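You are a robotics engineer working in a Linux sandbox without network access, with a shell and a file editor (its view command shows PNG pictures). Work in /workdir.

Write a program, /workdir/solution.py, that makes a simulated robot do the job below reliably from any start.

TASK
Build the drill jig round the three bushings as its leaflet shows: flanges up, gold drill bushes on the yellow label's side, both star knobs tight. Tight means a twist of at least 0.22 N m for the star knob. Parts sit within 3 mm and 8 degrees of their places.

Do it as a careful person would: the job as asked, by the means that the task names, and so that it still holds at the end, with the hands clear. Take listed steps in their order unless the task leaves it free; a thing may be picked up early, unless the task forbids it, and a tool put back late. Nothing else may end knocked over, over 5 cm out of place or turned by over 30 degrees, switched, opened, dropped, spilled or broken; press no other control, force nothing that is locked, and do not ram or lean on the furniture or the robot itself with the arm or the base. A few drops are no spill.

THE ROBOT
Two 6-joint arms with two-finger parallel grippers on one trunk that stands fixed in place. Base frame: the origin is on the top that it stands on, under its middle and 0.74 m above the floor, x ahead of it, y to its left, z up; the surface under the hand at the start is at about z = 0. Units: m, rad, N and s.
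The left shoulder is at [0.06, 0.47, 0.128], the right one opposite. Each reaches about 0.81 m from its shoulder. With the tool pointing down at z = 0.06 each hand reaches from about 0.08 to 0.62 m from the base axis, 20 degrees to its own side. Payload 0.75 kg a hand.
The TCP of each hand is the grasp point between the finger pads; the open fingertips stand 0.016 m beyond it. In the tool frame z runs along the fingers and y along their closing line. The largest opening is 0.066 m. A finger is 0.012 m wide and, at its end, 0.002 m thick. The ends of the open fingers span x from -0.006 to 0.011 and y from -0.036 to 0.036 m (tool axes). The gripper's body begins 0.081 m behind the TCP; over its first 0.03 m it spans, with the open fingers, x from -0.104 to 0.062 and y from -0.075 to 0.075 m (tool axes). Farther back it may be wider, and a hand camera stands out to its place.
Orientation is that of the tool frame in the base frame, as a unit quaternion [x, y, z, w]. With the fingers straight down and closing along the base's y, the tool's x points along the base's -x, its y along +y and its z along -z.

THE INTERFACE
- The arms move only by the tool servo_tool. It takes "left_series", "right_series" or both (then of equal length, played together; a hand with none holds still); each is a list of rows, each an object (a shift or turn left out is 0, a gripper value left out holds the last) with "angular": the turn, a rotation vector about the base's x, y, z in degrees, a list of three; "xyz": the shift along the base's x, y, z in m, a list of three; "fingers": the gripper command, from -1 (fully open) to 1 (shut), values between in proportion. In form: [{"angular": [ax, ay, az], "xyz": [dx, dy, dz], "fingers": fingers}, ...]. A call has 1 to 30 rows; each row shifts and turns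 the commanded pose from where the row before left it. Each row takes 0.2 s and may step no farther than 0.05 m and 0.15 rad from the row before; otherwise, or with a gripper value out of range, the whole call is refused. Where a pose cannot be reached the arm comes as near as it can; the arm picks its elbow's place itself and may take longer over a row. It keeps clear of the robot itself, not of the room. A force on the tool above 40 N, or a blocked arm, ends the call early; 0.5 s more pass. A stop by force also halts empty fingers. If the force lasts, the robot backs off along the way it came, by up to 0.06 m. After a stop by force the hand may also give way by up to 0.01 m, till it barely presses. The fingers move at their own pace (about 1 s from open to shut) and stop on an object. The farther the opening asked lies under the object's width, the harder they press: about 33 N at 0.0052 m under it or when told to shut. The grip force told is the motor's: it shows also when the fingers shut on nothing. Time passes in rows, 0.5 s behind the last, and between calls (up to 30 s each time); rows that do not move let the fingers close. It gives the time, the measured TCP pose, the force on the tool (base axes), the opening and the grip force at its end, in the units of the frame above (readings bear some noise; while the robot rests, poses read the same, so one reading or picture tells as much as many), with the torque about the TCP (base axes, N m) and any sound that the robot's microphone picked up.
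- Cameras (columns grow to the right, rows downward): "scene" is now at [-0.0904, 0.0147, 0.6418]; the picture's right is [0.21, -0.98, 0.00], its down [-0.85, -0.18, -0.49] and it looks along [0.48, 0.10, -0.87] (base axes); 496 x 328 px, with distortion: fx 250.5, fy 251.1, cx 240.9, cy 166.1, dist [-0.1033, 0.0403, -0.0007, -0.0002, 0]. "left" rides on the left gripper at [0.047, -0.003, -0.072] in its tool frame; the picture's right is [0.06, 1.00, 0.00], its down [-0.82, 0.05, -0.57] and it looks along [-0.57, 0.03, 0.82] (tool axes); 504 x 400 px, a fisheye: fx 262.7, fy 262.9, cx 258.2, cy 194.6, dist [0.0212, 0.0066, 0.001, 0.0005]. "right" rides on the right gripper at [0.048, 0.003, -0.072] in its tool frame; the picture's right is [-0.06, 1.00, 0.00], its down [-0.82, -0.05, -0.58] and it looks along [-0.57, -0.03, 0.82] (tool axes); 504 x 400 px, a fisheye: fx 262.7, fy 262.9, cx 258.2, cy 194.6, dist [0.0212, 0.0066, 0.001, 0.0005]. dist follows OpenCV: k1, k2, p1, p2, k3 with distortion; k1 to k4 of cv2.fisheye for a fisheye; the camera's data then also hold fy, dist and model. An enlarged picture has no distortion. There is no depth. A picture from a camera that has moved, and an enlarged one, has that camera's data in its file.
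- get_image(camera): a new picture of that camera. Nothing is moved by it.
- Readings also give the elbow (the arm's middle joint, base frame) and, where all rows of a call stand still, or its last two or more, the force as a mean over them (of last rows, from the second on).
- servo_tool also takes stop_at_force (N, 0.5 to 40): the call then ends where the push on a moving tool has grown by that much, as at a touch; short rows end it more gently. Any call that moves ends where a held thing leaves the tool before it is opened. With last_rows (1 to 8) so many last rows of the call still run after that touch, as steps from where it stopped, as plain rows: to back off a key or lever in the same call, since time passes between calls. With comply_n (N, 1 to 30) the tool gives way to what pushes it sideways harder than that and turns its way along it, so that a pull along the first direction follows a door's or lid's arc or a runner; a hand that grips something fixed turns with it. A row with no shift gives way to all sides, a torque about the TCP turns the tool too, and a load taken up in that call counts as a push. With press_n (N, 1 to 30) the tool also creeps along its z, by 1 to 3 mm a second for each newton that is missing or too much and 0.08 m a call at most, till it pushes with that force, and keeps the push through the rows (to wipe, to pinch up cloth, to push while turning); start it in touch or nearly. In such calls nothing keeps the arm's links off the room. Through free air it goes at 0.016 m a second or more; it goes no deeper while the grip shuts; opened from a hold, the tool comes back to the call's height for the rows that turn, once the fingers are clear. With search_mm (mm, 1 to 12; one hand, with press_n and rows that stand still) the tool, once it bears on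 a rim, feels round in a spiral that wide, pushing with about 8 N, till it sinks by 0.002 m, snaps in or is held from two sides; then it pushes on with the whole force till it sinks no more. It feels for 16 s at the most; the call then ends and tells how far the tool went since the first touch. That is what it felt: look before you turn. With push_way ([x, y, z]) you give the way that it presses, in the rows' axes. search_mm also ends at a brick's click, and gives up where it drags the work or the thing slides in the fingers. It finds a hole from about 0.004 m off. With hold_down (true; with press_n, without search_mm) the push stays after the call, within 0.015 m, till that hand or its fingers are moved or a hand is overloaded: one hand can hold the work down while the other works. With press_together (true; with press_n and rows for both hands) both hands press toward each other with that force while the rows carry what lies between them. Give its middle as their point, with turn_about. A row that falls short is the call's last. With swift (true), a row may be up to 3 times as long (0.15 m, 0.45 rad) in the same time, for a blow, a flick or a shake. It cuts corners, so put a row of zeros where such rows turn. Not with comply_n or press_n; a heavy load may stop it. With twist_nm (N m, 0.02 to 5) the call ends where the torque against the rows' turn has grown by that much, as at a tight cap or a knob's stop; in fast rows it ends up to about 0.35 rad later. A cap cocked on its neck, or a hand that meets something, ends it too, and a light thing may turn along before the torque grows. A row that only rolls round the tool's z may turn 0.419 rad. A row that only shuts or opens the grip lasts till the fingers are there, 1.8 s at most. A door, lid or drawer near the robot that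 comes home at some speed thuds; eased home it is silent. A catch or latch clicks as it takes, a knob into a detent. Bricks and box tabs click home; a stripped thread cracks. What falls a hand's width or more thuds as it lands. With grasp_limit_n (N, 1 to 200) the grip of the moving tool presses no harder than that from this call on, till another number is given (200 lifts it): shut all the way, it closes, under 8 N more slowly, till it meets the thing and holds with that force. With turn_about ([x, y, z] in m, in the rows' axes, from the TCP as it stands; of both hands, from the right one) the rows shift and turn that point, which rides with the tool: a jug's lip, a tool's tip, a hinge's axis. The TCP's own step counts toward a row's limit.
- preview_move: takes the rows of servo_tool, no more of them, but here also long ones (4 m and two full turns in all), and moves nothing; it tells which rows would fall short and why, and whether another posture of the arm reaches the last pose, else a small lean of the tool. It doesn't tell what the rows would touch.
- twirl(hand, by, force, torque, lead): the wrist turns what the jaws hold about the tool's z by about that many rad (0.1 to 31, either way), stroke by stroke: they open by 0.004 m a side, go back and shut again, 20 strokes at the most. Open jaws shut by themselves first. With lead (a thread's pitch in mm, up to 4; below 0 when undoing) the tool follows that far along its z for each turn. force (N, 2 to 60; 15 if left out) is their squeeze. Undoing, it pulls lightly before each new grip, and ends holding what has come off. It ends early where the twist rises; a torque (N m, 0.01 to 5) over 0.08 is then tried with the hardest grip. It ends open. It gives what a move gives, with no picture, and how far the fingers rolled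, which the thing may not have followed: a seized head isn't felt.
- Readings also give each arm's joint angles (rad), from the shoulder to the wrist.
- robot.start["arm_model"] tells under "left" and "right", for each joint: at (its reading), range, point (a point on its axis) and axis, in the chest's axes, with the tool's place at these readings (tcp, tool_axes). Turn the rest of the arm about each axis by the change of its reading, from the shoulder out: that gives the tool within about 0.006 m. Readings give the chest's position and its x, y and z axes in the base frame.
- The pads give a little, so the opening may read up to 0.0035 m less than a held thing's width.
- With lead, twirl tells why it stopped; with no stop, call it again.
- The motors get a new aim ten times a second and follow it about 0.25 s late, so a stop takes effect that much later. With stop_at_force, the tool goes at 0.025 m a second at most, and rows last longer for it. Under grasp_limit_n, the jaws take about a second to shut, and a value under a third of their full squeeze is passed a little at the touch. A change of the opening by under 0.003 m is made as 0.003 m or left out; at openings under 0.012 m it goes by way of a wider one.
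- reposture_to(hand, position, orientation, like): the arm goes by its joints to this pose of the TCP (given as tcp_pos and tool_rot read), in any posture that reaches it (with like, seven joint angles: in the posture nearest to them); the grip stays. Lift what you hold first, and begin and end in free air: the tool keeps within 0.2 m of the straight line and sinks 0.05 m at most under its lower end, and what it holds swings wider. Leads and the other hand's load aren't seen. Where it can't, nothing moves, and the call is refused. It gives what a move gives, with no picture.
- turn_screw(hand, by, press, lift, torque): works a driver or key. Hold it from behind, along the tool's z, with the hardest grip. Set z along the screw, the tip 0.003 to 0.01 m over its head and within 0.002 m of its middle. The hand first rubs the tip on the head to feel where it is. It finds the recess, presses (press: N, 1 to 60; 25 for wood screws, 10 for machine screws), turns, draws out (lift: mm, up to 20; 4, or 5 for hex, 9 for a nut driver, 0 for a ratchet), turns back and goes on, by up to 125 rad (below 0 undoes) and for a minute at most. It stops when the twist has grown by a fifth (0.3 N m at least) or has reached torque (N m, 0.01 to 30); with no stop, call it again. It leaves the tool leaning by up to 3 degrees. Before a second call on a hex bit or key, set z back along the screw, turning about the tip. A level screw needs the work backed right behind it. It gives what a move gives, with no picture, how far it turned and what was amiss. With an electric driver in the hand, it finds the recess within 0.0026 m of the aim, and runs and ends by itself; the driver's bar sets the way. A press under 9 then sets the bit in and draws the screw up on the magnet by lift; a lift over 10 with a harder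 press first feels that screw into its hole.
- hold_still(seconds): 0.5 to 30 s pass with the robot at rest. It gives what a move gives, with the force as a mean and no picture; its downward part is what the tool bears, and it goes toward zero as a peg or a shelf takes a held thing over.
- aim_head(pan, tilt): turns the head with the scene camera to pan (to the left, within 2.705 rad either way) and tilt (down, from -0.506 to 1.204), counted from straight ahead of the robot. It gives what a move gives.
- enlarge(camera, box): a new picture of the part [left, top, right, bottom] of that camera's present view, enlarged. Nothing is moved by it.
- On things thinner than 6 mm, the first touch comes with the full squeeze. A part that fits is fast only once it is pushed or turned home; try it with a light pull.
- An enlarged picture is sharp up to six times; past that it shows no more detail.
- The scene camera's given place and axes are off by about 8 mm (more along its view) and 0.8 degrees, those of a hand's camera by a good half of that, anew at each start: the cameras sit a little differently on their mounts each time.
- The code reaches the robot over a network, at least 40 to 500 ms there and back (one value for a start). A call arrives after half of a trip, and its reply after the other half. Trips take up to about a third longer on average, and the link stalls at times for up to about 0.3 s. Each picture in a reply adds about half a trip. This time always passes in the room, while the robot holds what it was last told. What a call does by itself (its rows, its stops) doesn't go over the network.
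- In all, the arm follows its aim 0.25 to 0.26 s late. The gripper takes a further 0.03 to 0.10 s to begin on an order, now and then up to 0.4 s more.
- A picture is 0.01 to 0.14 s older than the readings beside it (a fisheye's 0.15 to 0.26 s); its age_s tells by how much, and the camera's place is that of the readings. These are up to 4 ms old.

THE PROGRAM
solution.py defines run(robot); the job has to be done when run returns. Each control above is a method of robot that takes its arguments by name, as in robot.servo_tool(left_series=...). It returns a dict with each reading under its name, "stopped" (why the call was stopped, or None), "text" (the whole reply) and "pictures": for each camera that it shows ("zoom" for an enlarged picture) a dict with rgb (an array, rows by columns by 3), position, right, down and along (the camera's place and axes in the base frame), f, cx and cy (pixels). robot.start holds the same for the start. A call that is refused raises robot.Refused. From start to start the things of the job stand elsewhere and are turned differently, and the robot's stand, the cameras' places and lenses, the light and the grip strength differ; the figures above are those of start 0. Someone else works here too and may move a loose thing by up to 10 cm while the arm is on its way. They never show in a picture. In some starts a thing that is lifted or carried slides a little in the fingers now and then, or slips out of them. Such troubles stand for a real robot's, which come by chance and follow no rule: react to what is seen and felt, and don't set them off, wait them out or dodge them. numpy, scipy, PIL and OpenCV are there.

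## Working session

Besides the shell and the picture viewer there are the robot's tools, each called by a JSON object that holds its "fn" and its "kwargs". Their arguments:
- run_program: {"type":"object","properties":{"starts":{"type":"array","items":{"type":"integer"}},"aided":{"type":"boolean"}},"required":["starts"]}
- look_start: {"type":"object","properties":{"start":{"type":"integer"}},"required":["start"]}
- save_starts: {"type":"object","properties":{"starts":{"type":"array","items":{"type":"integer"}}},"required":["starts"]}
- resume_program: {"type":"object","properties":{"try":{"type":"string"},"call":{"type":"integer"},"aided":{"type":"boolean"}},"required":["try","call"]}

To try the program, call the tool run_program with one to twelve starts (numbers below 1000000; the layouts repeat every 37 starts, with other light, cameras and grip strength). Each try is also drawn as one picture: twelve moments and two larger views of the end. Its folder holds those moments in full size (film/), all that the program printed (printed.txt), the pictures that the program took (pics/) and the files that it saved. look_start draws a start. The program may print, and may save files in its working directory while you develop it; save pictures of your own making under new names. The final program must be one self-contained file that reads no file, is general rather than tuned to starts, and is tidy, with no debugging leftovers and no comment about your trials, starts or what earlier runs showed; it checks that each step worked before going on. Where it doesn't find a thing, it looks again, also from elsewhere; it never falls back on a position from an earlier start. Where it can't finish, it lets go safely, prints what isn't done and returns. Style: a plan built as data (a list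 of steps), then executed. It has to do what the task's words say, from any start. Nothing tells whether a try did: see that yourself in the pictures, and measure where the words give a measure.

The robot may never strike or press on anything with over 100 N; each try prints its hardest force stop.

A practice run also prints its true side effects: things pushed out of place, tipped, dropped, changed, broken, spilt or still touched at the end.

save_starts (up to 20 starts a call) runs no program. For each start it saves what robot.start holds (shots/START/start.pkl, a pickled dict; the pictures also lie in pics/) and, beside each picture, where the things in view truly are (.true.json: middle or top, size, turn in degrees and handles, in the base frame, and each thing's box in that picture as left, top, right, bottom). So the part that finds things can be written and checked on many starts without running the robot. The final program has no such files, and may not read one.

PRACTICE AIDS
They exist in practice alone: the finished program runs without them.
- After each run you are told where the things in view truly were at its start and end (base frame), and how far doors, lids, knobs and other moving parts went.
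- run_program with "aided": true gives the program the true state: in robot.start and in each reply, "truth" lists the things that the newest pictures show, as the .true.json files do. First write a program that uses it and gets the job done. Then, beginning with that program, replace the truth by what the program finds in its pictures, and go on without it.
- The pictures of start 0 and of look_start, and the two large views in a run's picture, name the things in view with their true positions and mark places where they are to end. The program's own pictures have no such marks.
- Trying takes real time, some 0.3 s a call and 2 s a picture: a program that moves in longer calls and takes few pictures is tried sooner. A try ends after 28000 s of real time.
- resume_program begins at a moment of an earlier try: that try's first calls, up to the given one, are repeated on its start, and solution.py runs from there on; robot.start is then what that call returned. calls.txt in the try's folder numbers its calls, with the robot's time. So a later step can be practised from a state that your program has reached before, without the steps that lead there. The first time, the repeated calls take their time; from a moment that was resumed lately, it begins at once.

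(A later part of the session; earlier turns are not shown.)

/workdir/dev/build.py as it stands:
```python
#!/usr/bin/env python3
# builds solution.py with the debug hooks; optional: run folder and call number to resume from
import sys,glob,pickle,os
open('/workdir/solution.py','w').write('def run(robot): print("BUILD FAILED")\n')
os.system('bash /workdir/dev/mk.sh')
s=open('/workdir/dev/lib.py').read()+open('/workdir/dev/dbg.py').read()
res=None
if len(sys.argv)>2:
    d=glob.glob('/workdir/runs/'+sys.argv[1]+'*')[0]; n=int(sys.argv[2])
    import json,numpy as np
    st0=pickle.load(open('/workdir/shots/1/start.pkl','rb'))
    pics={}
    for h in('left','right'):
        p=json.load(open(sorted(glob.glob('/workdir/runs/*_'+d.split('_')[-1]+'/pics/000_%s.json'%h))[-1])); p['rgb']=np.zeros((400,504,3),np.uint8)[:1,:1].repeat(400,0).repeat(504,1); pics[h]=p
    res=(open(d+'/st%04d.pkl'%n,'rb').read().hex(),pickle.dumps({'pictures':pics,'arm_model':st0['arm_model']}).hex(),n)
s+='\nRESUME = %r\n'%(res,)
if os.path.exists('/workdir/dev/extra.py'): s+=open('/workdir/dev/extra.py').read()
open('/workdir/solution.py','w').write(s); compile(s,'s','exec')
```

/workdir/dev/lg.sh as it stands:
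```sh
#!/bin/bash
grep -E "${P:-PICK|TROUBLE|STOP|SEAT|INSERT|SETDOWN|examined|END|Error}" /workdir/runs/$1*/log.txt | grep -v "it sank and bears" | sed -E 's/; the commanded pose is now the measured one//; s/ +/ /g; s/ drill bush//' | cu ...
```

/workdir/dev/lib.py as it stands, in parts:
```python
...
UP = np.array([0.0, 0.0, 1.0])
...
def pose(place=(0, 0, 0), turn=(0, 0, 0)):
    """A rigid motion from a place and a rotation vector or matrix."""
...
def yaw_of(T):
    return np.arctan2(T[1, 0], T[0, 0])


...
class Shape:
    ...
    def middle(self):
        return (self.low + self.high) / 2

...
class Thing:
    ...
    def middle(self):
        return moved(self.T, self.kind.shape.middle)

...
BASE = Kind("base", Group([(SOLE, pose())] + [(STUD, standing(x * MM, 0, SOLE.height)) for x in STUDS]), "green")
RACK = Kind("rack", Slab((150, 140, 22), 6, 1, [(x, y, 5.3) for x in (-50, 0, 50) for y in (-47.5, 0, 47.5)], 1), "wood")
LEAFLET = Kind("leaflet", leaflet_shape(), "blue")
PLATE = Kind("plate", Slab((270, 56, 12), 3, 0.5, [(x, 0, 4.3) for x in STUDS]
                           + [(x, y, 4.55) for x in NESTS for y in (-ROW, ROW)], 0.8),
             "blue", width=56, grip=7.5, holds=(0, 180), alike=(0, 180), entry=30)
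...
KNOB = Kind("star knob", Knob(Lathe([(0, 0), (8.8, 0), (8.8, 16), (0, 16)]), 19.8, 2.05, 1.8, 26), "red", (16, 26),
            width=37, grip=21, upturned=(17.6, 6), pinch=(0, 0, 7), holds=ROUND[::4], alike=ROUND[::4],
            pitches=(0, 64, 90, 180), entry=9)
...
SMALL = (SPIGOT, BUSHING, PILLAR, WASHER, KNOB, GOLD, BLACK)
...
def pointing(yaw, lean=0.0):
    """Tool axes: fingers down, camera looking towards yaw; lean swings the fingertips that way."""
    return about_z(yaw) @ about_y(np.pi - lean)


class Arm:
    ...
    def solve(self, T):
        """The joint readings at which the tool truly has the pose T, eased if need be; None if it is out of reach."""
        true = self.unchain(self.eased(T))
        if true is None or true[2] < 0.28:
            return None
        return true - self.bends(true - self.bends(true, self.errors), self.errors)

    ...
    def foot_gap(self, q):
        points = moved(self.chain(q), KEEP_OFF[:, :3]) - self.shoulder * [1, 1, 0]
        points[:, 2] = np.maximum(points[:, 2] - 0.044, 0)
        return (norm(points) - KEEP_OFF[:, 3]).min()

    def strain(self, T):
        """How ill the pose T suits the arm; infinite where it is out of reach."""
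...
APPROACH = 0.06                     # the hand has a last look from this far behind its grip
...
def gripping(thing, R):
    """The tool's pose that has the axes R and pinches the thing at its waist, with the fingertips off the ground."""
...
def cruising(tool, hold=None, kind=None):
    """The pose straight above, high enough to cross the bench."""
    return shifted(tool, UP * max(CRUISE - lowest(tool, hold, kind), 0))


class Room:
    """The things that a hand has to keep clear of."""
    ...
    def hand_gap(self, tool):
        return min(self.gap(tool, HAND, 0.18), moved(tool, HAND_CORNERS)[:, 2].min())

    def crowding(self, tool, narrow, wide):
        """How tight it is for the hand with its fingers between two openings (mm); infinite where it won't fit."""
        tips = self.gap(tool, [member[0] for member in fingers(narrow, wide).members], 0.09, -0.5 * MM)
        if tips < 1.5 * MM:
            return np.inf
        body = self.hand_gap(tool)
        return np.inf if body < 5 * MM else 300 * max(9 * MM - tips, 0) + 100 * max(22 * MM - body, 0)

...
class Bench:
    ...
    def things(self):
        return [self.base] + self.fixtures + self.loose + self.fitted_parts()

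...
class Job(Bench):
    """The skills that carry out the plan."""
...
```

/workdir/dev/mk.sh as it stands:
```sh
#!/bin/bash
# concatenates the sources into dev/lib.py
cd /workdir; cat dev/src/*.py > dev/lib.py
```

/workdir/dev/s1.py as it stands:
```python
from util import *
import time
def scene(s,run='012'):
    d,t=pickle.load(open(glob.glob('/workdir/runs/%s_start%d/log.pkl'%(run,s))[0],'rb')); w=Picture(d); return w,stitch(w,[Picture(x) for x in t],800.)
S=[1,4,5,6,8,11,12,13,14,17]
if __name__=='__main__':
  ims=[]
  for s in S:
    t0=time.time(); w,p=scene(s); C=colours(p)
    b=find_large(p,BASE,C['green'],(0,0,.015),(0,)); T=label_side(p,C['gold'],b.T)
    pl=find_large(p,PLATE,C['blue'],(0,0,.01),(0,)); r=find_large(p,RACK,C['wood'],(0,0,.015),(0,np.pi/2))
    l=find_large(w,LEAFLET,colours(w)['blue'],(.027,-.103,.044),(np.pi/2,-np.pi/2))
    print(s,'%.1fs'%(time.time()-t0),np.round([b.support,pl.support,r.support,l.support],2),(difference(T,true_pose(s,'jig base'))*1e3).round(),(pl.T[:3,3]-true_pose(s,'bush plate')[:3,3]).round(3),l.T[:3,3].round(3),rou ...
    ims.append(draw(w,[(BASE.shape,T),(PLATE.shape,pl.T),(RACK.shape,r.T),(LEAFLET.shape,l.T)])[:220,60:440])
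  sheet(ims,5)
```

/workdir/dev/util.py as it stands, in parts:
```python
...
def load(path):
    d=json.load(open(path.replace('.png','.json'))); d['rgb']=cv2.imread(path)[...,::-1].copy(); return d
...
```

```bash
cd /workdir/dev; cat p1.py; cat src/25_parts.py
```

```text
from s2 import *
import os
class R: pass
def state(s):
    r=R(); r.start=pickle.load(open('/workdir/shots/%d/start.pkl'%s,'rb')); j=Job(r); f='/workdir/dev/cache_%d.pkl'%s
    kinds=[BASE,RACK,LEAFLET,PLATE,*SMALL]
    if not os.path.exists(f):
        p,C,K=large(s); j.base=Thing(BASE,level(K[0].T)); j.fixtures=[Thing(k.kind,level(k.T)) for k in K[2:]]
        j.look_at=lambda *a:None; j.find_loose(p)
        pickle.dump([(kinds.index(t.kind),t.T,t.score) for t in j.things()],open(f,'wb'))
    th=[Thing(kinds[k],T,sc) for k,T,sc in pickle.load(open(f,'rb'))]; j.base=th[0]; j.fixtures=th[1:3]; j.loose=th[3:]
    j.arms[0].wall=.83; j.arms[1].wall=.36+.04-[t for t in j.fixtures if t.kind is RACK][0].T[1,3]
    return j
def dry(j,verbose=False):
    t0=time.time(); out=[]
    def pick(m):
        j.loose.remove(m.thing); m.arm.held=m.thing; m.arm.hold=inverse(m.grip)@facing(m.thing,m.grip); m.arm.q=m.arm.solve(m.grip); j.m=m
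        rel=m.end@inverse(inverse(m.grip)@facing(m.thing,m.grip))
        out.append('%s%s%.1f'%(m.arm.side[0],m.thing.kind.name[:2].upper(),m.cost)+('(%.0f %.2f>%.2f)'%(np.degrees(lean_of(m.thing.T)),-np.arcsin(m.grip[2,0]),-np.arcsin(rel[2,0])) if m.cost>2.2 else ''))
    def check(arm,kind,seat): j.fitted[kind,seat]=seat_pose(seat); return True
    def set_down(arm,T): arm.held.T=T; j.loose.append(arm.held); out[-1]+='v'; arm.held=None
    j.pick,j.insert,j.set_down,j.check_seat,j.let_go=pick,lambda *a:True,set_down,check,lambda arm,*a:setattr(arm,'held',None)
    j.tighten=lambda st:j.tight.add((KNOB,j.open_seats(st)[0]))
    try:
        while j.next_step() and len(out)<45: getattr(j,j.next_step().skill)(j.next_step())
    except Trouble as e: out.append(str(e))
    return '%.0fs '%(time.time()-t0)+' '.join(out)
if __name__=='__main__':
  for s in map(int,sys.argv[1:]):
    j=state(s); print(s,len(j.loose),[(t.kind.name[:5],round(t.score,2)) for t in j.loose if t.score<.55],dry(j),flush=True)


# ---------------------------------------------------------------- the things on the bench (mm)

ROUND = tuple(range(0, 360, 15))


@dataclass(frozen=True, eq=False)
class Kind:
    """A kind of thing. Its frame has z up from its foot."""
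    name: str
    shape: Shape
    colour: str
    painted: tuple = (0, 99)   # heights between which it has that colour
    width: float = 0           # between the fingers that hold it
    grip: float = 0            # height at which they hold it
    upturned: tuple = ()       # that width and height when it stands on its head
    pinch: tuple = (3.5, 0, 12)  # where in the tool's frame that point then lies
    holds: tuple = ROUND       # yaws of the hand to the thing, in degrees, at which they can
    alike: tuple = ROUND       # yaws at which it looks the same
    pitches: tuple = (0,)      # leans, in degrees, at which it can rest
    entry: float = 0           # how far over its seat it begins to engage


@dataclass(eq=False)
class Thing:
    kind: Kind
    T: np.ndarray
    score: float = 0.0

    @property
    def middle(self):
        return moved(self.T, self.kind.shape.middle)

    @property
    def upright(self):
        return lean_of(self.T) < 0.3

    @property
    def waist(self):
        """Its width (mm) between the fingers, and the point of its own frame at which they hold it."""
        width, height = lean_of(self.T) > 2.7 and self.kind.upturned or (self.kind.width, self.kind.grip)
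        return width, UP * height * MM

    @property
    def surroundings(self):
        return self.middle + (self.kind.shape.high[0] + 0.012) * grid((-1, 1), (-1, 1), (-0.5, 0.5))


def box(xs, ys, zs):
    return grid(xs, ys, zs).tolist()


def leaflet_shape():
    """A folded card whose front rises from the y axis and leans towards +x."""
    def spot(across, up):
        return up * np.sin(0.55), across, up * np.cos(0.55)
    corners = [spot(y, up) for y in (-212, 212) for up in (0, 300)] + [(310, -212, 0), (310, 212, 0)]
    lines = [(spot(y, 0), spot(y, 300)) for y in (-212, 212)] + [(spot(-212, up), spot(212, up)) for up in (0, 300)]
    return Hull(corners, lines)


STUDS, NESTS, ROW = (-115, 115), (-62, 0, 62), 18
LABEL = [(-30.2, -39.1), (30.2, -39.1), (30.2, -25.5), (-30.2, -25.5)]
SOLE = Slab((280, 80, 24), 6, 0.45, [(x, 0, 6.15) for x in NESTS], 0.6, LABEL)
STUD = Lathe([(0, 0), (3.9, 0), (3.9, 65.2), (3.1, 66), (0, 66)])
DRILL_BUSH = Lathe([(2, 0), (3.6, 0), (4.35, 0.75), (4.35, 11), (7.5, 11), (7.5, 20), (6.5, 21), (3.4, 21), (2, 19.6)])

BASE = Kind("base", Group([(SOLE, pose())] + [(STUD, standing(x * MM, 0, SOLE.height)) for x in STUDS]), "green")
RACK = Kind("rack", Slab((150, 140, 22), 6, 1, [(x, y, 5.3) for x in (-50, 0, 50) for y in (-47.5, 0, 47.5)], 1), "wood")
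LEAFLET = Kind("leaflet", leaflet_shape(), "blue")
PLATE = Kind("plate", Slab((270, 56, 12), 3, 0.5, [(x, 0, 4.3) for x in STUDS]
                           + [(x, y, 4.55) for x in NESTS for y in (-ROW, ROW)], 0.8),
             "blue", width=56, grip=7.5, holds=(0, 180), alike=(0, 180), entry=30)
SPIGOT = Kind("spigot", Lathe([(0, 0), (4.9, 0), (6.1, 1.2), (6.1, 14), (11.5, 14), (12, 14.5), (12, 23.4), (11.45, 23.95),
                               (7.75, 23.95), (7.75, 41.95), (5.7, 44), (0, 44)]),
              "black", (15, 23), width=15.5, grip=33, upturned=(12.2, 7), pitches=(0, 103, 90, 180), entry=14)
BUSHING = Kind("bushing", Lathe([(7.9, 0), (14.05, 0), (14.05, 20.45), (22, 20.45), (22, 25.2), (21.2, 26), (9.45, 26),
                                 (7.9, 24.45)]), "grey", width=44, grip=21, upturned=(28.1, 9),
               pitches=(0, 69, 180), entry=20)
PILLAR = Kind("pillar", Lathe([(4.25, 0), (11, 0), (11, 35.45), (10.45, 36), (5.55, 36), (4.25, 34.7)]),
              "grey", width=22, grip=25, pitches=(0, 90), entry=66)
WASHER = Kind("washer", Washer([(0, 0), (17, 0), (17, 8), (16, 9), (0, 9)]), "grey", width=34, grip=7,
              holds=tuple(a + b for a in (0, 180) for b in (-45, -22, 0, 22, 45)), alike=(0,), entry=18)
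KNOB = Kind("star knob", Knob(Lathe([(0, 0), (8.8, 0), (8.8, 16), (0, 16)]), 19.8, 2.05, 1.8, 26), "red", (16, 26),
            width=37, grip=21, upturned=(17.6, 6), pinch=(0, 0, 7), holds=ROUND[::4], alike=ROUND[::4],
            pitches=(0, 64, 90, 180), entry=9)
GOLD, BLACK = (Kind(colour + " drill bush", DRILL_BUSH, colour, width=15, grip=17.5, upturned=(15, 14),
                    pitches=(0, 90, 180), entry=11) for colour in ("gold", "black"))
SMALL = (SPIGOT, BUSHING, PILLAR, WASHER, KNOB, GOLD, BLACK)


def post(radius, height, lean=0):
    return Hull([(x + lean * z, y, z) for x, y, _ in arc(radius, 0, radius / 2)[0] for z in (0, height)])


POLE = Group([(post(60, 40), pose()), (post(28, 450, -0.25), pose())])
ARM_FOOT = Group([(post(112, 22), pose()), (post(60, 170), pose())])
ELBOW_CORNERS = grid((-32, 85), (-70, 70), (270, 325)) * MM   # in the upper arm's frame


# ---------------------------------------------------------------- the gripper (mm, in the tool's frame)

OPENING = 66 * MM
HAND = [Hull(box((-35, 35), (-78, 78), (-125, -75))),
        Hull(box((-104, 0), (-35, 35), [-81]) + box((-125, 0), (-35, 35), (-160, -111))),
        Hull(box((0, 60), (-20, 20), [-62]) + box((0, 75), (-20, 20), (-120, -85))),
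        Hull(box((-42, 42), (-42, 42), (-240, -120)))]
HAND_CORNERS = np.vstack([hull.corners for hull in HAND])
# Points of the hand, each with the distance that the robot keeps between it and the middle of the arm's foot.
KEEP_OFF = np.array([(0, 34, -40, 147), (0, -34, -40, 147), (0, 47, -92, 150), (0, -47, -92, 150),
                     (-82, 0, -186, 169), (35, 0, -113, 143)]) * MM


@lru_cache(maxsize=None)
def fingers(narrow, wide):
    """The room that the fingers sweep between two openings."""
    hulls = []
    for s in (-1, 1):
        def section(xs, inner, outer, z):
            return box(xs, (s * (narrow / 2 + inner), s * (wide / 2 + outer)), [z])
        tip, waist = section((-0.5, 9.5), 0, 0.53, 16.9), section((-17.6, 19.06), 4.73, 20.6, -30)
        shin = np.add(0.32 * np.array(tip[3]), 0.68 * np.array(waist[3]))
        hulls.append(Hull(tip + waist, [(tip[0], tip[2]), (tip[0], waist[0]), (tip[3], shin)]))
        hulls.append(Hull(waist + section((-27, 29), 6, 27, -45) + section((-27, 29), 7.5, 27, -75)))
    return Group([(hull, pose()) for hull in hulls])
```

```bash
tail -11 /tmp/bash_jobs.1000/372bc0405372/stdout; cd /workdir/dev; python3 build.py; tail -2 ../solution.py | cut -c1-50
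```

```text
lib.py:1053:        """Joint angles along a smooth arc between two postures that does not dip under its lower end."""
1 19 [('bushi', np.float64(0.53)), ('black', np.float64(0.54))] 121s rSP2.0 lSP0.3 rSP7.1(90 -0.49>1.07)v lSP0.4 lBU0.3 lBU0.4 lBU0.5 lPI0.2 lPI1.0 lPL0.5 lWA0.8 lWA0.4 rST0.2 rST0.5v lST0.2 lGO0.7 rGO0.8 rGO1.8 rBL0.4 r
4 19 [] 95s rSP0.4 rSP0.9 lSP3.9(90 0.82>-0.75)v lSP0.4 lBU0.4 lBU0.9 lBU2.2(0 0.50>0.50) lPI0.5 lPI0.1v rPI0.3 rBL0.1v rPL0.9 lWA1.2 lWA0.1v rWA0.2 rST0.2 lST0.2 rGO0.3 rGO0.8 rGO1.0 rBL0.6 rBL0.9 lBL0.6
5 19 [('bushi', np.float64(0.52))] 68s rSP0.4 rSP0.6 rSP0.8 lBU0.5 lBU0.9 lBU1.8 rPI0.3 lPI0.6 rPL0.5 lWA0.3 lWA0.1v rWA0.3 rST0.2 rST0.1v lST0.2 rGO0.3 rGO0.5 rGO0.8 rBL0.3 rBL0.6 rBL0.9
6 18 [('bushi', np.float64(0.49)), ('black', np.float64(0.54)), ('spigo', np.float64(0.53))] 63s rSP0.9 lSP0.7 rSP2.0 lBU0.3 lBU0.4 lBU3.9(180 -0.65>0.92)v lBU3.8(90 0.88>-0.69)v lBU0.5 lPI0.6 rPI1.8 lPL0.5 lWA0.3 lWA0.5
8 19 [] 112s rSP3.1(0 -0.50>-0.50) lSP0.3 rSP0.9 lBU0.4 lBU0.6 lBU0.8 lPI0.5 lPI0.9 lPL0.5 lWA0.3 lWA0.9 rST0.2 rST0.1v lST0.2 rGO0.3 rGO0.7 rGO1.1 rBL0.8 rBL0.9 lBL0.2v lBL4.8(90 0.88>-0.69)v lBL0.4
11 19 [] 81s rSP0.4 rSP0.8 rSP0.5 lBU0.8 lBU1.5 lBU2.3(0 -0.50>-0.50) lPI0.3 rPI0.9 rGO5.0(90 -0.65>0.92)v rPL0.5 lWA0.4 lWA1.0v rWA0.4 rST0.2 rST1.6v lST0.2 rGO0.4 rGO1.1 rGO0.8 rBL0.4 rBL0.8 rBL0.5
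12 19 [('gold ', np.float64(0.54))] 158s rSP0.9 lSP0.3 rSP2.9(0 -0.50>-0.50) lBU0.4 lBU0.6 lBU1.1 lPI0.5 lPI0.1v rPI0.8 lGO0.1v lPL0.6 lWA2.9(0 -0.50>-0.51) lWA1.1 rST0.6 rST0.5v lST0.2 lGO0.3 rGO0.7 rGO0.2v rGO4.8(90 0.
13 19 [] 63s rSP2.0 rSP2.0 rSP0.1v lSP0.3 lBU0.3 lBU0.4 lBU0.6 lPI0.5 lPI0.7 lPL0.5 lWA0.3 rWA0.9 lST1.9 rST0.3 lGO0.3 lGO0.4 rGO1.4 rBL2.6(0 -0.50>-0.50) lBL0.7 rBL2.1
14 19 [] 64s rSP0.4 rSP0.7 rSP0.7 lBU0.3 lBU0.8 lBU1.8 rPI0.3 lPI2.1 lPL1.0 lWA0.3 rWA0.7 rST0.2 rST0.1v lST0.2 rGO0.7 rGO0.4 rGO0.7 rBL0.4 rBL0.5 rBL0.8
17 19 [] 57s rSP0.3 rSP1.0 rSP0.5 rBU0.7 lBU2.3(0 -0.50>-0.50) rBU2.0 lPI0.7 rPI2.2 rBL0.1v rPL0.5 lWA0.8 lWA0.1v rWA0.6 rST0.3 rST0.2 rGO0.4 rGO1.8 rGO3.3(0 -0.25>-0.25) rBL0.3 rBL0.4 rBL0.5

RESUME = None
```

{"fn": "run_program", "kwargs": {"starts": [10,77,75,89,90,92]}}

```text
start 10: the program ran to its end; ended at 1000 s after 622 calls; force stops 0; side effects: none; picture: runs/044_start10/film.png
truly, at the start (base frame, m): jig base middle [0.335, 0.08, 0.045], turned -90.0 degrees; locating spigot middle [0.429, -0.319, 0.022], turned 2.0 degrees; undrilled bushing middle [0.466, 0.178, 0.013], turned -170.0 degrees; gold drill bush middle [0.379, -0.343, 0.011], turned -96.0 degrees; black drill bush middle [0.246, 0.268, 0.023], turned -112.0 degrees; locating spigot middle [0.225, -0.029, 0.022], turned -74.0 degrees; undrilled bushing middle [0.37, 0.29, 0.013], turned -54.0 degrees; gold drill bush middle [0.462, -0.24, 0.011], turned 158.0 degrees; black drill bush middle [0.466, 0.032, 0.011], turned 5.0 degrees; locating spigot middle [0.487, -0.072, 0.022], turned 129.0 degrees; undrilled bushing middle [0.272, 0.564, 0.013], turned -86.0 degrees; gold drill bush middle [0.211, -0.273, 0.011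], turned -5.0 degrees; black drill bush middle [0.143, -0.031, 0.011], turned 162.0 degrees; bush plate middle [0.229, 0.154, 0.006], turned -86.0 degrees; spacer pillar middle [0.033, 0.299, 0.018], turned -179.0 degrees; slotted washer middle [0.121, 0.103, 0.005], turned 156.0 degrees
truly, at the end (base frame, m): jig base middle [0.335, 0.08, 0.045], turned -90.0 degrees; gold drill bush middle [0.379, -0.343, 0.011], turned -96.0 degrees; black drill bush middle [0.12, 0.199, 0.011], turned -142.0 degrees; black drill bush middle [0.466, 0.032, 0.011], turned 5.0 degrees; gold drill bush middle [0.211, -0.273, 0.011], turned -5.0 degrees; black drill bush middle [0.143, -0.031, 0.011], turned 162.0 degrees; bush plate middle [0.335, 0.08, 0.067], turned -90.0 degrees; slotted washer middle [0.335, -0.036, 0.077], turned -92.0 degrees; spacer pillar middle [0.335, -0.035, 0.042], turned -97.0 degrees; slotted washer middle [0.335, 0.194, 0.077], turned -90.0 degrees; star knob middle [0.335, -0.035, 0.101], turned 120.0 degrees; star knob middle [0.111, -0.341, 0.013], turned -84.0 degrees; bush block middle [0.295, -0.2, 0.011], turned -90.0 degrees; vee block middle [0.63, 0.52, 0.023], turned -80.0 degrees; vee block middle [0.645, 0.605, 0.023], turned -97.0 degrees
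Trying again: the star knob is not where it was.
Trying again: no star knob can be reached.
Trying again: no star knob can be reached.
Trying again: no star knob can be reached.
Trying again: the star knob is not where it was.
Trying again: no star knob can be reached.
Trying again: no star knob can be reached.
Trying again: no star knob can be reached.
Trying again: no star knob can be reached.
Trying again: no star knob can be reached.
Trying again: no star knob can be reached.
Trying again: no star knob can be reached.
Not done: fit star knob (1 of 2).
Not done: tighten star knob (2 of 2).
Not done: fit gold drill bush (3 of 3).
Not done: fit black drill bush (3 of 3).
fitted 12 tight 0 real 1427 s

start 77: the program ran to its end; ended at 1353 s after 755 calls; force stops 0; side effects: none; picture: runs/044_start77/film.png
truly, at the start (base frame, m): jig base middle [0.285, 0.08, 0.045], turned -90.0 degrees; locating spigot middle [0.446, -0.217, 0.022], turned 118.0 degrees; undrilled bushing middle [0.202, 0.385, 0.013], turned 127.0 degrees; gold drill bush middle [0.112, -0.017, 0.011], turned -91.0 degrees; black drill bush middle [0.179, 0.0, 0.011], turned -18.0 degrees; locating spigot middle [0.426, 0.037, 0.022], turned 66.0 degrees; undrilled bushing middle [0.285, 0.341, 0.013], turned -127.0 degrees; gold drill bush middle [0.243, -0.087, 0.011], turned -34.0 degrees; black drill bush middle [0.139, -0.132, 0.011], turned 18.0 degrees; locating spigot middle [0.211, -0.334, 0.022], turned 44.0 degrees; undrilled bushing middle [0.211, 0.464, 0.013], turned -17.0 degrees; gold drill bush middle [0.161, 0.063, 0.023], turned 169.0 degrees; black drill bush middle [0.152, -0.223, 0.011], turned -149.0 degrees; bush plate middle [0.166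, 0.179, 0.006], turned -105.0 degrees; spacer pillar middle [0.4, 0.309, 0.018], turned -161.0 degrees; slotted washer middle [0.378, 0.245, 0.005], turned 176.0 degrees
truly, at the end (base frame, m): jig base middle [0.285, 0.08, 0.045], turned -90.0 degrees; gold drill bush middle [0.267, 0.018, 0.072], turned -105.0 degrees; black drill bush middle [0.303, 0.142, 0.072], turned 27.0 degrees; gold drill bush middle [0.267, 0.081, 0.072], turned -33.0 degrees; black drill bush middle [0.303, 0.018, 0.072], turned 93.0 degrees; undrilled bushing middle [0.285, 0.08, 0.047], turned -59.0 degrees; gold drill bush middle [0.267, 0.142, 0.072], turned 112.0 degrees; black drill bush middle [0.303, 0.08, 0.072], turned 122.0 degrees; bush plate middle [0.285, 0.08, 0.066], turned -90.0 degrees; spacer pillar middle [0.285, -0.035, 0.042], turned -101.0 degrees; slotted washer middle [0.285, -0.034, 0.077], turned -92.0 degrees; slotted washer middle [0.285, 0.195, 0.077], turned -89.0 degrees; star knob middle [0.285, 0.195, 0.094], turned 91.0 degrees; star knob middle [0.285, -0.035, 0.094], turned -29.0 degrees; vee block middle [0.58, 0.52, 0.023], turned -80.0 degrees; bush block middle [0.259, -0.174, 0.011], turned -95.0 degrees
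Trying again: no gold drill bush can be reached.
Trying again: no gold drill bush can be reached.
fitted 19 tight 2 real 2133 s

start 75: the program ran to its end; ended at 1620 s after 808 calls; force stops 0; side effects: none; picture: runs/044_start75/film.png
truly, at the start (base frame, m): jig base middle [0.304, 0.077, 0.045], turned 97.0 degrees; locating spigot middle [0.001, -0.263, 0.022], turned 162.0 degrees; undrilled bushing middle [0.284, 0.268, 0.013], turned -77.0 degrees; gold drill bush middle [0.278, -0.244, 0.011], turned -15.0 degrees; black drill bush middle [0.233, -0.346, 0.007], turned 105.0 degrees; locating spigot middle [0.209, 0.098, 0.022], turned -94.0 degrees; undrilled bushing middle [0.198, 0.162, 0.013], turned 177.0 degrees; gold drill bush middle [0.114, -0.079, 0.011], turned -32.0 degrees; black drill bush middle [0.389, -0.265, 0.011], turned 156.0 degrees; locating spigot middle [0.26, -0.33, 0.012], turned 6.0 degrees; undrilled bushing middle [-0.041, 0.188, 0.013], turned 135.0 degrees; gold drill bush middle [0.072, -0.204, 0.011], turned -147.0 degrees; black drill bush middle [0.343, -0.224, 0.011], turned -95.0 degrees; bush plate middle [0.125, 0.08, 0.006], turned -90.0 degrees; spacer pillar middle [0.087, 0.249, 0.018], turned 90.0 degrees; slotted washer middle [0.382, 0.463, 0.005], turned -35.0 degrees
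truly, at the end (base frame, m): jig base middle [0.304, 0.077, 0.045], turned 97.0 degrees; gold drill bush middle [0.322, 0.08, 0.072], turned -156.0 degrees; black drill bush middle [0.286, 0.075, 0.072], turned -86.0 degrees; gold drill bush middle [0.315, 0.141, 0.072], turned 5.0 degrees; black drill bush middle [0.279, 0.137, 0.072], turned 1.0 degrees; gold drill bush middle [0.329, 0.018, 0.072], turned 130.0 degrees; black drill bush middle [0.293, 0.013, 0.072], turned -59.0 degrees; bush plate middle [0.304, 0.077, 0.066], turned -83.0 degrees; spacer pillar middle [0.317, -0.037, 0.042], turned -173.0 degrees; slotted washer middle [0.291, 0.191, 0.077], turned 95.0 degrees; slotted washer middle [0.317, -0.037, 0.077], turned 98.0 degrees; star knob middle [0.291, 0.191, 0.094], turned -22.0 degrees; star knob middle [0.317, -0.037, 0.094], turned -83.0 degrees; vee block middle [0.53, 0.52, 0.023], turned -80.0 degrees; vee block middle [0.545, 0.605, 0.023], turned -97.0 degrees; bush block middle [0.195, -0.2, 0.011], turned -90.0 degrees
Trying again: the black drill bush is not where it was.
fitted 19 tight 2 real 2253 s

start 89: the program ran to its end; ended at 1393 s after 713 calls; force stops 0; side effects: none; picture: runs/044_start89/film.png
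truly, at the start (base frame, m): jig base middle [0.335, -0.02, 0.045], turned -90.0 degrees; locating spigot middle [0.27, -0.477, 0.022], turned -22.0 degrees; undrilled bushing middle [0.3, 0.219, 0.013], turned -116.0 degrees; gold drill bush middle [0.361, -0.409, 0.011], turned -137.0 degrees; black drill bush middle [0.271, -0.058, 0.011], turned -17.0 degrees; locating spigot middle [0.164, -0.319, 0.022], turned -109.0 degrees; undrilled bushing middle [0.469, 0.36, 0.013], turned 64.0 degrees; gold drill bush middle [0.489, -0.217, 0.011], turned 64.0 degrees; black drill bush middle [0.233, 0.033, 0.023], turned -7.0 degrees; locating spigot middle [0.423, -0.244, 0.022], turned 162.0 degrees; undrilled bushing middle [0.196, 0.273, 0.013], turned -116.0 degrees; gold drill bush middle [0.261, -0.16, 0.011], turned -54.0 degrees; black drill bush middle [0.169, -0.08, 0.011], turned -2.0 degrees; bush plate middle [0.225, -0.02, 0.006], turned -90.0 degrees; spacer pillar middle [0.332, 0.321, 0.018], turned 150.0 degrees; slotted washer middle [0.449, 0.107, 0.005], turned 91.0 degrees
truly, at the end (base frame, m): jig base middle [0.335, -0.02, 0.045], turned -90.0 degrees; gold drill bush middle [0.317, -0.019, 0.072], turned -122.0 degrees; black drill bush middle [0.353, -0.02, 0.072], turned -17.0 degrees; undrilled bushing middle [0.335, -0.02, 0.047], turned 19.0 degrees; gold drill bush middle [0.317, -0.082, 0.072], turned 80.0 degrees; black drill bush middle [0.353, 0.042, 0.072], turned -21.0 degrees; black drill bush middle [0.353, -0.081, 0.072], turned 12.0 degrees; bush plate middle [0.335, -0.02, 0.066], turned -90.0 degrees; slotted washer middle [0.335, 0.096, 0.077], turned -90.0 degrees; spacer pillar middle [0.335, -0.135, 0.042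], turned -59.0 degrees; slotted washer middle [0.335, -0.134, 0.077], turned -91.0 degrees; star knob middle [0.335, -0.135, 0.094], turned -89.0 degrees; star knob middle [0.335, 0.095, 0.094], turned -148.0 degrees; bush block middle [0.295, -0.3, 0.011], turned -90.0 degrees; vee block middle [0.63, 0.42, 0.023], turned -80.0 degrees; vee block middle [0.645, 0.505, 0.023], turned -97.0 degrees
fitted 19 tight 2 real 2071 s

start 90: the program ran to its end; ended at 1312 s after 714 calls; force stops 0; side effects: none; picture: runs/044_start90/film.png
truly, at the start (base frame, m): jig base middle [0.335, 0.03, 0.045], turned -90.0 degrees; locating spigot middle [0.087, -0.141, 0.022], turned 137.0 degrees; undrilled bushing middle [0.12, 0.329, 0.013], turned 9.0 degrees; gold drill bush middle [0.44, -0.231, 0.011], turned -144.0 degrees; black drill bush middle [0.454, -0.357, 0.011], turned 148.0 degrees; locating spigot middle [0.456, -0.285, 0.022], turned 34.0 degrees; undrilled bushing middle [0.321, 0.265, 0.013], turned 134.0 degrees; black drill bush middle [0.193, -0.276, 0.011], turned 156.0 degrees; locating spigot middle [0.202, -0.373, 0.022], turned -161.0 degrees; undrilled bushing middle [0.262, 0.458, 0.013], turned -136.0 degrees; gold drill bush middle [0.177, -0.153, 0.011], turned -140.0 degrees; black drill bush middle [0.137, -0.027, 0.011], turned -81.0 degrees; bush plate middle [0.243, 0.048, 0.006], turned -94.0 degrees; spacer pillar middle [0.489, 0.152, 0.018], turned 65.0 degrees; slotted washer middle [0.415, 0.237, 0.005], turned -18.0 degrees; spacer pillar middle [0.31, 0.375, 0.018], turned -59.0 degrees
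truly, at the end (base frame, m): jig base middle [0.335, 0.03, 0.045], turned -90.0 degrees; undrilled bushing middle [0.335, 0.092, 0.047], turned -7.0 degrees; gold drill bush middle [0.317, 0.031, 0.072], turned -129.0 degrees; black drill bush middle [0.353, 0.093, 0.072], turned -122.0 degrees; gold drill bush middle [0.317, 0.093, 0.072], turned -101.0 degrees; black drill bush middle [0.352, 0.03, 0.072], turned -147.0 degrees; gold drill bush middle [0.317, -0.032, 0.072], turned -157.0 degrees; black drill bush middle [0.352, -0.032, 0.072], turned -171.0 degrees; bush plate middle [0.335, 0.03, 0.066], turned -90.0 degrees; spacer pillar middle [0.335, -0.085, 0.042], turned 51.0 degrees; slotted washer middle [0.336, 0.145, 0.077], turned -91.0 degrees; slotted washer middle [0.335, -0.084, 0.077], turned -91.0 degrees; star knob middle [0.335, 0.145, 0.094], turned -89.0 degrees; star knob middle [0.335, -0.085, 0.094], turned 151.0 degrees; bush block middle [0.295, -0.25, 0.011], turned -90.0 degrees; vee block middle [0.63, 0.47, 0.023], turned -80.0 degrees
fitted 19 tight 2 real 2020 s

start 92: the program ran to its end; ended at 1420 s after 746 calls; force stops 0; side effects: none; picture: runs/044_start92/film.png
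truly, at the start (base frame, m): jig base middle [0.335, 0.08, 0.045], turned -90.0 degrees; locating spigot middle [0.235, -0.11, 0.022], turned -15.0 degrees; undrilled bushing middle [0.355, 0.498, 0.013], turned -37.0 degrees; gold drill bush middle [0.148, -0.008, 0.011], turned -159.0 degrees; black drill bush middle [0.445, -0.07, 0.011], turned 131.0 degrees; locating spigot middle [0.293, -0.096, 0.022], turned -7.0 degrees; undrilled bushing middle [0.096, 0.134, 0.013], turned -130.0 degrees; gold drill bush middle [0.213, -0.196, 0.011], turned -116.0 degrees; black drill bush middle [0.413, -0.154, 0.011], turned 116.0 degrees; locating spigot middle [0.067, -0.115, 0.022], turned 154.0 degrees; undrilled bushing middle [0.157, 0.285, 0.013], turned 167.0 degrees; gold drill bush middle [0.207, -0.328, 0.011], turned -84.0 degrees; black drill bush middle [0.405, -0.278, 0.011], turned 12.0 degrees; bush plate middle [0.223, 0.07, 0.006], turned -87.0 degrees; spacer pillar middle [0.34, 0.293, 0.018], turned -150.0 degrees; slotted washer middle [0.392, 0.378, 0.005], turned -160.0 degrees
truly, at the end (base frame, m): jig base middle [0.335, 0.08, 0.045], turned -90.0 degrees; gold drill bush middle [0.317, 0.142, 0.072], turned -144.0 degrees; black drill bush middle [0.353, 0.019, 0.072], turned 118.0 degrees; gold drill bush middle [0.317, 0.019, 0.072], turned -34.0 degrees; black drill bush middle [0.353, 0.08, 0.072], turned 24.0 degrees; gold drill bush middle [0.317, 0.08, 0.072], turned -143.0 degrees; black drill bush middle [0.353, 0.142, 0.072], turned 146.0 degrees; bush plate middle [0.335, 0.08, 0.066], turned -90.0 degrees; slotted washer middle [0.335, -0.036, 0.077], turned -91.0 degrees; spacer pillar middle [0.335, -0.035, 0.042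], turned 142.0 degrees; slotted washer middle [0.335, 0.195, 0.077], turned -91.0 degrees; star knob middle [0.335, 0.195, 0.094], turned -87.0 degrees; star knob middle [0.335, -0.035, 0.094], turned 31.0 degrees; bush block middle [0.298, -0.224, 0.011], turned -87.0 degrees; vee block middle [0.63, 0.52, 0.023], turned -80.0 degrees; vee block middle [0.645, 0.605, 0.023], turned -97.0 degrees
Trying again: the fingers missed the black drill bush.
fitted 19 tight 2 real 2115 s
```

```bash
cd /workdir/dev; N=200 ./lg.sh 044_start10 | tail -42; grep -n "LOOSE" ../runs/044_start10/log.txt | cut -c1-900 | head -3
```

```text
[328] INSERT True [ 0. 0. 60.] at [-1.42 -0.95 63.57] tilt [-0.38 -0.24] yaw 179.9 F [ 1. -2. -1.]
[332] SEAT plate 0.78 [-0.18 -0.04 0.32] 0.1
[332] PICK t=537 left washer at [363. 359. 4.] pitch 0 lean 0.00 yaw 111 -> [335. 198. 72.] cost 0.29 open 50
[337] examined washer [364. 361. 5.] 0 0.81 -> 0.73
[352] INSERT True [-115. 0. 72.] at [-113.96 -0.56 73.38] tilt [-0.49 -0.42] yaw -90.0 F [-1. 2. 16.]
[357] SEAT washer 0.60 [ 0.2 -0.38 -0.53] 1.8
[357] PICK t=570 right washer at [121. 106. 5.] pitch 0 lean 0.25 yaw -135 -> [335. -32. 72.] cost 0.90 open 50
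[364] examined washer [122. 104. 4.] 0 0.76 -> 0.70
[381] INSERT True [115. 0. 72.] at [116.14 -0.72 74.14] tilt [ 1.88 -0.11] yaw -90.4 F [-0. -1. 3.]
[387] SEAT washer 0.57 [ 0.61 -0.8 -0.18] -0.6
[387] PICK t=619 right star knob at [ 301. -333. 13.] pitch 0 lean 0.00 yaw -71 -> [338. -32. 81.] cost 0.24 open 53
[392] examined star knob [ 279. -325. 20.] 0 0.75 -> 0.00
[392] TROUBLE the star knob is not where it was
[407] PICK t=638 right star knob at [ 205. -320. 13.] pitch 0 lean -0.50 yaw -71 -> [220. 0. 0.] cost 1.60 open 53
[412] examined star knob [ 207. -316. 15.] 0 0.78 -> 0.84
[416] SETDOWN
[425] PICK t=679 right star knob at [221. 2. 13.] pitch 0 lean 0.00 yaw -60 -> [338. -32. 81.] cost 0.13 open 53
[430] examined star knob [220. 0. 13.] 0 0.78 -> 0.85
[446] INSERT True [115. 0. 81.] at [111.86 0.89 88.75] tilt [ 1.66 -0.59] yaw 0.3 F [ 4. 12. 12.]
[451] SEAT star knob 0.72 [0.32 0.63 5.37] -0.5
[451] TROUBLE no star knob can be reached
[464] TROUBLE no star knob can be reached
[479] examined star knob [ 114. -340. 16.] 0 0.78 -> 0.94
[479] TROUBLE no star knob can be reached
[492] PICK t=786 right star knob at [ 116. -350. 13.] pitch 180 lean -0.65 yaw -114 -> [180. 27. 20.] cost 8.49 open 34
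[497] examined star knob [ 113. -342. 16.] 180 0.65 -> 0.20
[497] TROUBLE the star knob is not where it was
[516] examined star knob [ 114. -340. 16.] 0 0.71 -> 0.94
[516] TROUBLE no star knob can be reached
[533] examined star knob [ 113. -341. 16.] 0 0.78 -> 0.94
[533] TROUBLE no star knob can be reached
[550] examined star knob [ 114. -340. 16.] 0 0.79 -> 0.94
[550] TROUBLE no star knob can be reached
[567] examined star knob [ 114. -340. 17.] 0 0.75 -> 0.94
[567] TROUBLE no star knob can be reached
[584] examined star knob [ 113. -340. 16.] 0 0.79 -> 0.95
[584] TROUBLE no star knob can be reached
[601] examined star knob [ 113. -340. 16.] 0 0.75 -> 0.95
[601] TROUBLE no star knob can be reached
[618] examined star knob [ 112. -339. 16.] 0 0.75 -> 0.94
[618] TROUBLE no star knob can be reached
[622] END fitted 12 real 1427 s
39:[59] LOOSE 19 of 19 plate [228. 157.   6.] 0 0.98; bushi [268. 565.  11.] 0 0.93; washe [363. 359.   4.] 0 0.81; star  [ 112. -342.   13.] 0 0.77; washe [121. 106.   5.] 0 0.76; star  [ 301. -333.   13.] 0 0.75; black [143. -30.  11.] 0 0.81; pilla [ 32. 301.  18.] 0 0.75; pilla [125. 311.  18.] 0 0.75; black [245. 270.  23.] 0 0.77; black [466.  34.  10.] 0 0.76; gold  [ 213. -274.   11.] 0 0.74; gold  [ 382. -344.   11.] 0 0.72; gold  [ 464. -239.   11.] 0 0.72; bushi [465. 180.  13.] 0 0.60; spigo [226. -28.  22.] 0 0.70; bushi [369. 292.  13.] 0 0.54; spigo [ 432. -319.   22.] 0 0.63; spigo [487. -71.  22.] 0 0.60
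432:[407] LOOSE 8 of 8 star  [ 205. -320.   13.] 0 0.78; star  [ 112. -342.   13.] 0 0.77; black [143. -30.  11.] 0 0.79; black [466.  34.  10.] 0 0.77; black [119. 201.  11.] 0 0.77; gold  [ 212. -274.   10.] 0 0.74; gold  [ 382. -344.   11.] 0 0.73; gold  [ 464. -239.   11.] 0 0.70
491:[464] LOOSE 7 of 7 black [143. -30.  11.] 0 0.79; black [119. 201.  11.] 0 0.77; black [466.  34.  10.] 0 0.77; gold  [ 213. -274.   11.] 0 0.75; gold  [ 382. -344.   11.] 0 0.73; star  [ 116. -348.   16.] 64 0.62; gold  [ 464. -240.   11.] 0 0.71
```

```bash
cd /workdir/dev; N=200 ./lg.sh 044_start77 | tail -45 | head -32; grep -n "LOOSE" ../runs/044_start77/log.txt | cut -c1-900
```

```text
[369] PICK t=619 right star knob at [367. -28. 13.] pitch 0 lean 0.00 yaw -30 -> [281. -32. 81.] cost 0.50 open 53
[378] examined star knob [368. -28. 13.] 0 0.77 -> 0.83
[393] INSERT True [115. 0. 81.] at [113.84 -0.9 87.64] tilt [ 0.19 -0.36] yaw -59.5 F [2. 0. 8.]
[398] SEAT star knob 0.81 [ 0.32 -0.26 6. ] 0.5
[398] PICK t=678 right star knob at [ 399. -149. 13.] pitch 0 lean 0.00 yaw 119 -> [120. 40. 0.] cost 0.08 open 53
[402] examined star knob [ 399. -148. 13.] 0 0.75 -> 0.90
[406] SETDOWN
[416] PICK t=715 left star knob at [121. 42. 13.] pitch 0 lean 0.00 yaw 105 -> [277. 198. 81.] cost 0.19 open 53
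[423] examined star knob [121. 43. 12.] 0 0.75 -> 0.77
[440] INSERT True [-115. 0. 81.] at [-115.07 1.81 86.77] tilt [ 3.63 -3.03] yaw 60.4 F [-0. 0. 8.]
[445] SEAT star knob 0.79 [ 0.67 -0.1 6.36] -0.2
[449] SEAT star knob 0.70 [ 0.12 -0.21 7.05] 0.0
[484] servo_tool STOP: stopped in row 4 (left hand): the torque grew by the amount asked []
[496] SEAT star knob 0.69 [-0.11 -0.34 0.17] 31.1
[503] SEAT star knob 0.78 [ 0.56 -0.51 6.6 ] 0.6
[544] servo_tool STOP: stopped in row 4 (right hand): the torque grew by the amount asked []
[557] SEAT star knob 0.80 [ 0.35 -0.59 0.05] 30.9
[557] PICK t=992 right gold at [107. -17. 11.] pitch 0 lean 0.00 yaw -90 -> [262. 23. 61.] cost 0.30 open 31
[561] examined gold [108. -17. 11.] 0 0.83 -> 0.71
[577] INSERT True [ 62. -18. 61.] at [ 61.94 -18.15 61.89] tilt [ 0.05 -0.13] yaw 164.9 F [ 0. 1. 13.]
[582] SEAT gold 0.70 [ 0.06 -0.16 1.39] 0.0
[582] PICK t=1035 left gold at [303. 298. 10.] pitch 0 lean 0.00 yaw -150 -> [261. 146. 61.] cost 0.37 open 31
[589] examined gold [302. 299. 12.] 0 0.81 -> 0.73
[605] INSERT True [-62. -18. 61.] at [-61.68 -17.72 61.93] tilt [ 0.18 -0.51] yaw 29.8 F [-1. 2. 16.]
[610] SEAT gold 0.53 [-0.01 0.52 0.51] -0.1
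[610] TROUBLE no gold can be reached
[623] TROUBLE no gold can be reached
[638] examined gold [239. -84. 13.] 0 0.57 -> 0.67
[638] PICK t=1146 right gold at [239. -84. 13.] pitch 0 lean -0.25 yaw 90 -> [261. 85. 61.] cost 4.39 open 31
[644] examined gold [241. -82. 13.] 0 0.67 -> 0.72
[660] INSERT True [ 0. -18. 61.] at [ -0.68 -17.35 63.06] tilt [ 0.72 -0.11] yaw -0.1 F [-2. -2. 9.]
[665] SEAT gold 0.82 [0.22 0.04 1.72] -0.1
29:[51] LOOSE 19 of 19 plate [157. 181.   6.] 0 0.99; washe [374. 107.   4.] 0 0.84; washe [369. 250.   4.] 0 0.82; star  [367. -28.  13.] 0 0.77; star  [ 399. -149.   13.] 0 0.75; gold  [107. -17.  11.] 0 0.83; pilla [340. 419.  18.] 0 0.78; gold  [155.  65.  23.] 0 0.81; bushi [190. 387.  13.] 0 0.67; black [ 136. -132.   11.] 0 0.79; black [174.   2.  11.] 0 0.79; gold  [240. -84.  10.] 0 0.78; bushi [274. 345.  13.] 0 0.65; black [ 151. -223.   11.] 0 0.74; pilla [389. 314.  18.] 0 0.69; bushi [198. 467.  13.] 0 0.57; spigo [421.  43.  22.] 0 0.63; spigo [ 214. -335.   22.] 0 0.63; spigo [ 446. -212.   22.] 0 0.62
665:[623] LOOSE 4 of 4 black [ 136. -132.   11.] 0 0.80; black [174.   2.  11.] 0 0.79; black [ 151. -223.   11.] 0 0.75; gold  [244. -85.  11.] 180 0.57
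677:[638] LOOSE 4 of 4 black [ 136. -132.   11.] 0 0.80; black [174.   2.  11.] 0 0.79; black [ 151. -223.   11.] 0 0.75; gold  [239. -84.  13.] 0 0.67
```

```bash
cd /workdir/dev; cat p2.py; cat > r1.py <<'EOF'
from s2 import *
class R: pass
r=R(); r.start=pickle.load(open('/workdir/shots/10/start.pkl','rb')); j=Job(r)
kinds=[BASE,RACK,LEAFLET,PLATE,*SMALL]
st=pickle.load(open('/workdir/runs/044_start10/st0451.pkl','rb'))
th=lambda t: Thing(kinds[t[0]],t[1],t[2])
j.base=th(st['base']); j.fixtures=[th(t) for t in st['fixtures']]; j.loose=[th(t) for t in st['loose']]
for a,d in zip(j.arms,st['arms']): a.__dict__.update(d)
k=[t for t in j.loose if t.kind is KNOB][0]; arm=j.arms[1]
print(k.middle,np.degrees(yaw_of(k.T)),arm.limits.round(2).tolist())
room=Room([o for o in j.things() if o is not k],j.arms)
b=np.degrees(np.arctan2(*(k.middle[:2]-arm.shoulder[:2])[::-1])); print('bearing',b)
for yaw in yaw_of(k.T)+np.radians(range(0,360,30)):
  rel=(np.degrees(yaw)-b+180)%360-180
  if abs(abs(rel)-90)<40: continue
  for lean in (0,.25,.5,.65,.8,-.25,-.5,-.65,-.8):
    if lean*np.cos(np.radians(rel))>0: continue
    T=gripping(k,pointing(yaw,lean)); q=arm.solve(T)
    if q is None: print(round(rel),lean,'none'); continue
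    m=(np.minimum(q-arm.limits[:,0],arm.limits[:,1]-q)-[0.1,0.1,0.2,0.2,0.08,0.15])
    back=T@pose(-UP*APPROACH)
    print(round(rel),lean,'margin %.2f j%d'%(m.min(),m.argmin()),'foot %.0f'%(arm.foot_gap(q)*1e3),'gap %.0f'%(room.hand_gap(T)*1e3),'strain %.1f %.1f %.1f %.1f'%(arm.strain(T),arm.strain(back),arm.strain(cruising(back)),arm.strain(cruising(T))), 'crowd %.1f'%room.crowding(T,37,53))
EOF
python3 r1.py
```

```text
from p1 import *
def trial(s,kind,pitch,rng):
    j=state(s); out=[]
    for st in PLAN:
        if st.kind is kind: break
        if st.skill=='fit':
            for seat in st.seats: j.fitted[st.kind,seat]=seat_pose(seat)
            j.loose=[t for t in j.loose if t.kind is not st.kind]
    mine=[t for t in j.loose if t.kind is kind]
    if not mine: return None
    th=mine[rng.integers(len(mine))]; j.loose=[t for t in j.loose if t.kind is not kind]
    for seat in st.seats[1:]: j.fitted[kind,seat]=seat_pose(seat)
    tree=cKDTree(Room(j.things(),j.arms).points[:,:2])
    for _ in range(200):
        a=rng.uniform(0,6.28); spot=th.middle+rng.uniform(.04,.1)*np.array([np.cos(a),np.sin(a),0])
        if tree.query(spot[:2])[0]>kind.shape.high[0]+.012: break
    t=Thing(kind,resting(kind,spot,0,np.radians(pitch),rng.uniform(0,6.28)),.7); j.loose.append(t)
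    j.next_step=lambda:st if j.open_seats(st) else None
    return (spot[:2]*1e3).round(),dry(j)
if __name__=='__main__':
    kind=globals()[sys.argv[1]]; pitch=int(sys.argv[2]); rng=np.random.default_rng(int(sys.argv[4]) if len(sys.argv)>4 else 0); bad=0; n=int(sys.argv[3]); mv=[]
    for k in range(n):
        s=[1,4,5,6,8,11,12,13,14,17][k%10]; r=trial(s,kind,pitch,rng)
        if r is None: continue
        if 'reached' in r[1] or r[1].count('v')>3: bad+=1; print('  ',k,s,*r,flush=True)
        else: mv.append(r[1].count('v'))
    print(kind.name,pitch,'bad',bad,'of',n,'set-downs',np.bincount(mv))
[ 0.1121 -0.3421  0.0131] 5.802833668687355 [[-3.05, 3.05], [-1.82, 1.22], [0.03, 3.11], [-3.05, 3.05], [-1.83, 2.2], [-3.05, 3.05]]
bearing 67.8573831791477
-32 0 margin 0.13 j2 foot -26 gap 8 strain inf inf inf inf crowd 2.4
-32 -0.25 margin 0.25 j2 foot -16 gap 20 strain inf inf inf inf crowd 1.1
-32 -0.5 margin 0.37 j2 foot -6 gap 25 strain inf 0.0 0.0 inf crowd 1.0
-32 -0.65 margin 0.44 j2 foot -1 gap 6 strain inf 0.0 0.0 0.0 crowd 2.6
-32 -0.8 margin 0.51 j2 foot 4 gap -13 strain 2.1 0.0 0.0 0.0 crowd inf
-2 0 margin 0.13 j2 foot -11 gap 4 strain inf inf inf inf crowd inf
-2 -0.25 margin 0.27 j2 foot 0 gap 29 strain inf inf inf inf crowd 0.0
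-2 -0.5 margin 0.40 j2 foot 11 gap 27 strain 1.4 0.0 0.0 inf crowd 0.0
-2 -0.65 margin 0.48 j2 foot 16 gap 15 strain 0.9 0.0 0.0 0.0 crowd 0.7
-2 -0.8 margin 0.55 j2 foot 22 gap 5 strain 0.3 0.0 0.0 0.0 crowd inf
28 0 margin 0.13 j2 foot -28 gap 6 strain inf inf inf inf crowd 2.8
28 -0.25 margin 0.25 j2 foot -17 gap 20 strain inf inf inf inf crowd 1.3
28 -0.5 margin 0.38 j2 foot -6 gap 30 strain inf 0.0 0.0 inf crowd 1.5
28 -0.65 margin 0.45 j2 foot -1 gap 28 strain inf 0.0 0.0 0.0 crowd 1.7
28 -0.8 margin 0.52 j2 foot 5 gap 8 strain 2.0 0.0 0.0 0.0 crowd 3.1
148 0 margin 0.13 j2 foot -26 gap -18 strain inf inf inf inf crowd inf
148 0.25 margin 0.05 j5 foot -16 gap -7 strain inf inf inf inf crowd inf
148 0.5 margin -0.06 j5 foot -6 gap 16 strain inf inf inf inf crowd 0.6
148 0.65 margin -0.11 j5 foot -1 gap 27 strain inf inf inf inf crowd 0.0
148 0.8 margin -0.14 j5 foot 4 gap 10 strain inf inf inf inf crowd 1.2
178 0 margin -0.25 j5 foot -11 gap -34 strain inf inf inf inf crowd inf
178 0.25 margin -0.27 j5 foot 0 gap -12 strain inf inf inf inf crowd inf
178 0.5 margin -0.27 j5 foot 11 gap 28 strain inf inf inf inf crowd 0.0
178 0.65 margin -0.28 j5 foot 16 gap 30 strain inf inf inf inf crowd 0.0
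178 0.8 margin -0.28 j5 foot 22 gap 26 strain inf inf inf inf crowd 0.0
-152 0 margin 0.13 j2 foot -28 gap -22 strain inf inf inf inf crowd inf
-152 0.25 margin 0.11 j5 foot -17 gap -10 strain inf inf inf inf crowd inf
-152 0.5 margin 0.01 j5 foot -6 gap 14 strain inf 0.4 0.3 inf crowd 0.8
-152 0.65 margin -0.03 j5 foot -1 gap 30 strain inf inf 0.4 0.3 crowd 0.0
-152 0.8 margin -0.05 j5 foot 5 gap 26 strain inf inf inf 0.4 crowd 0.1
```

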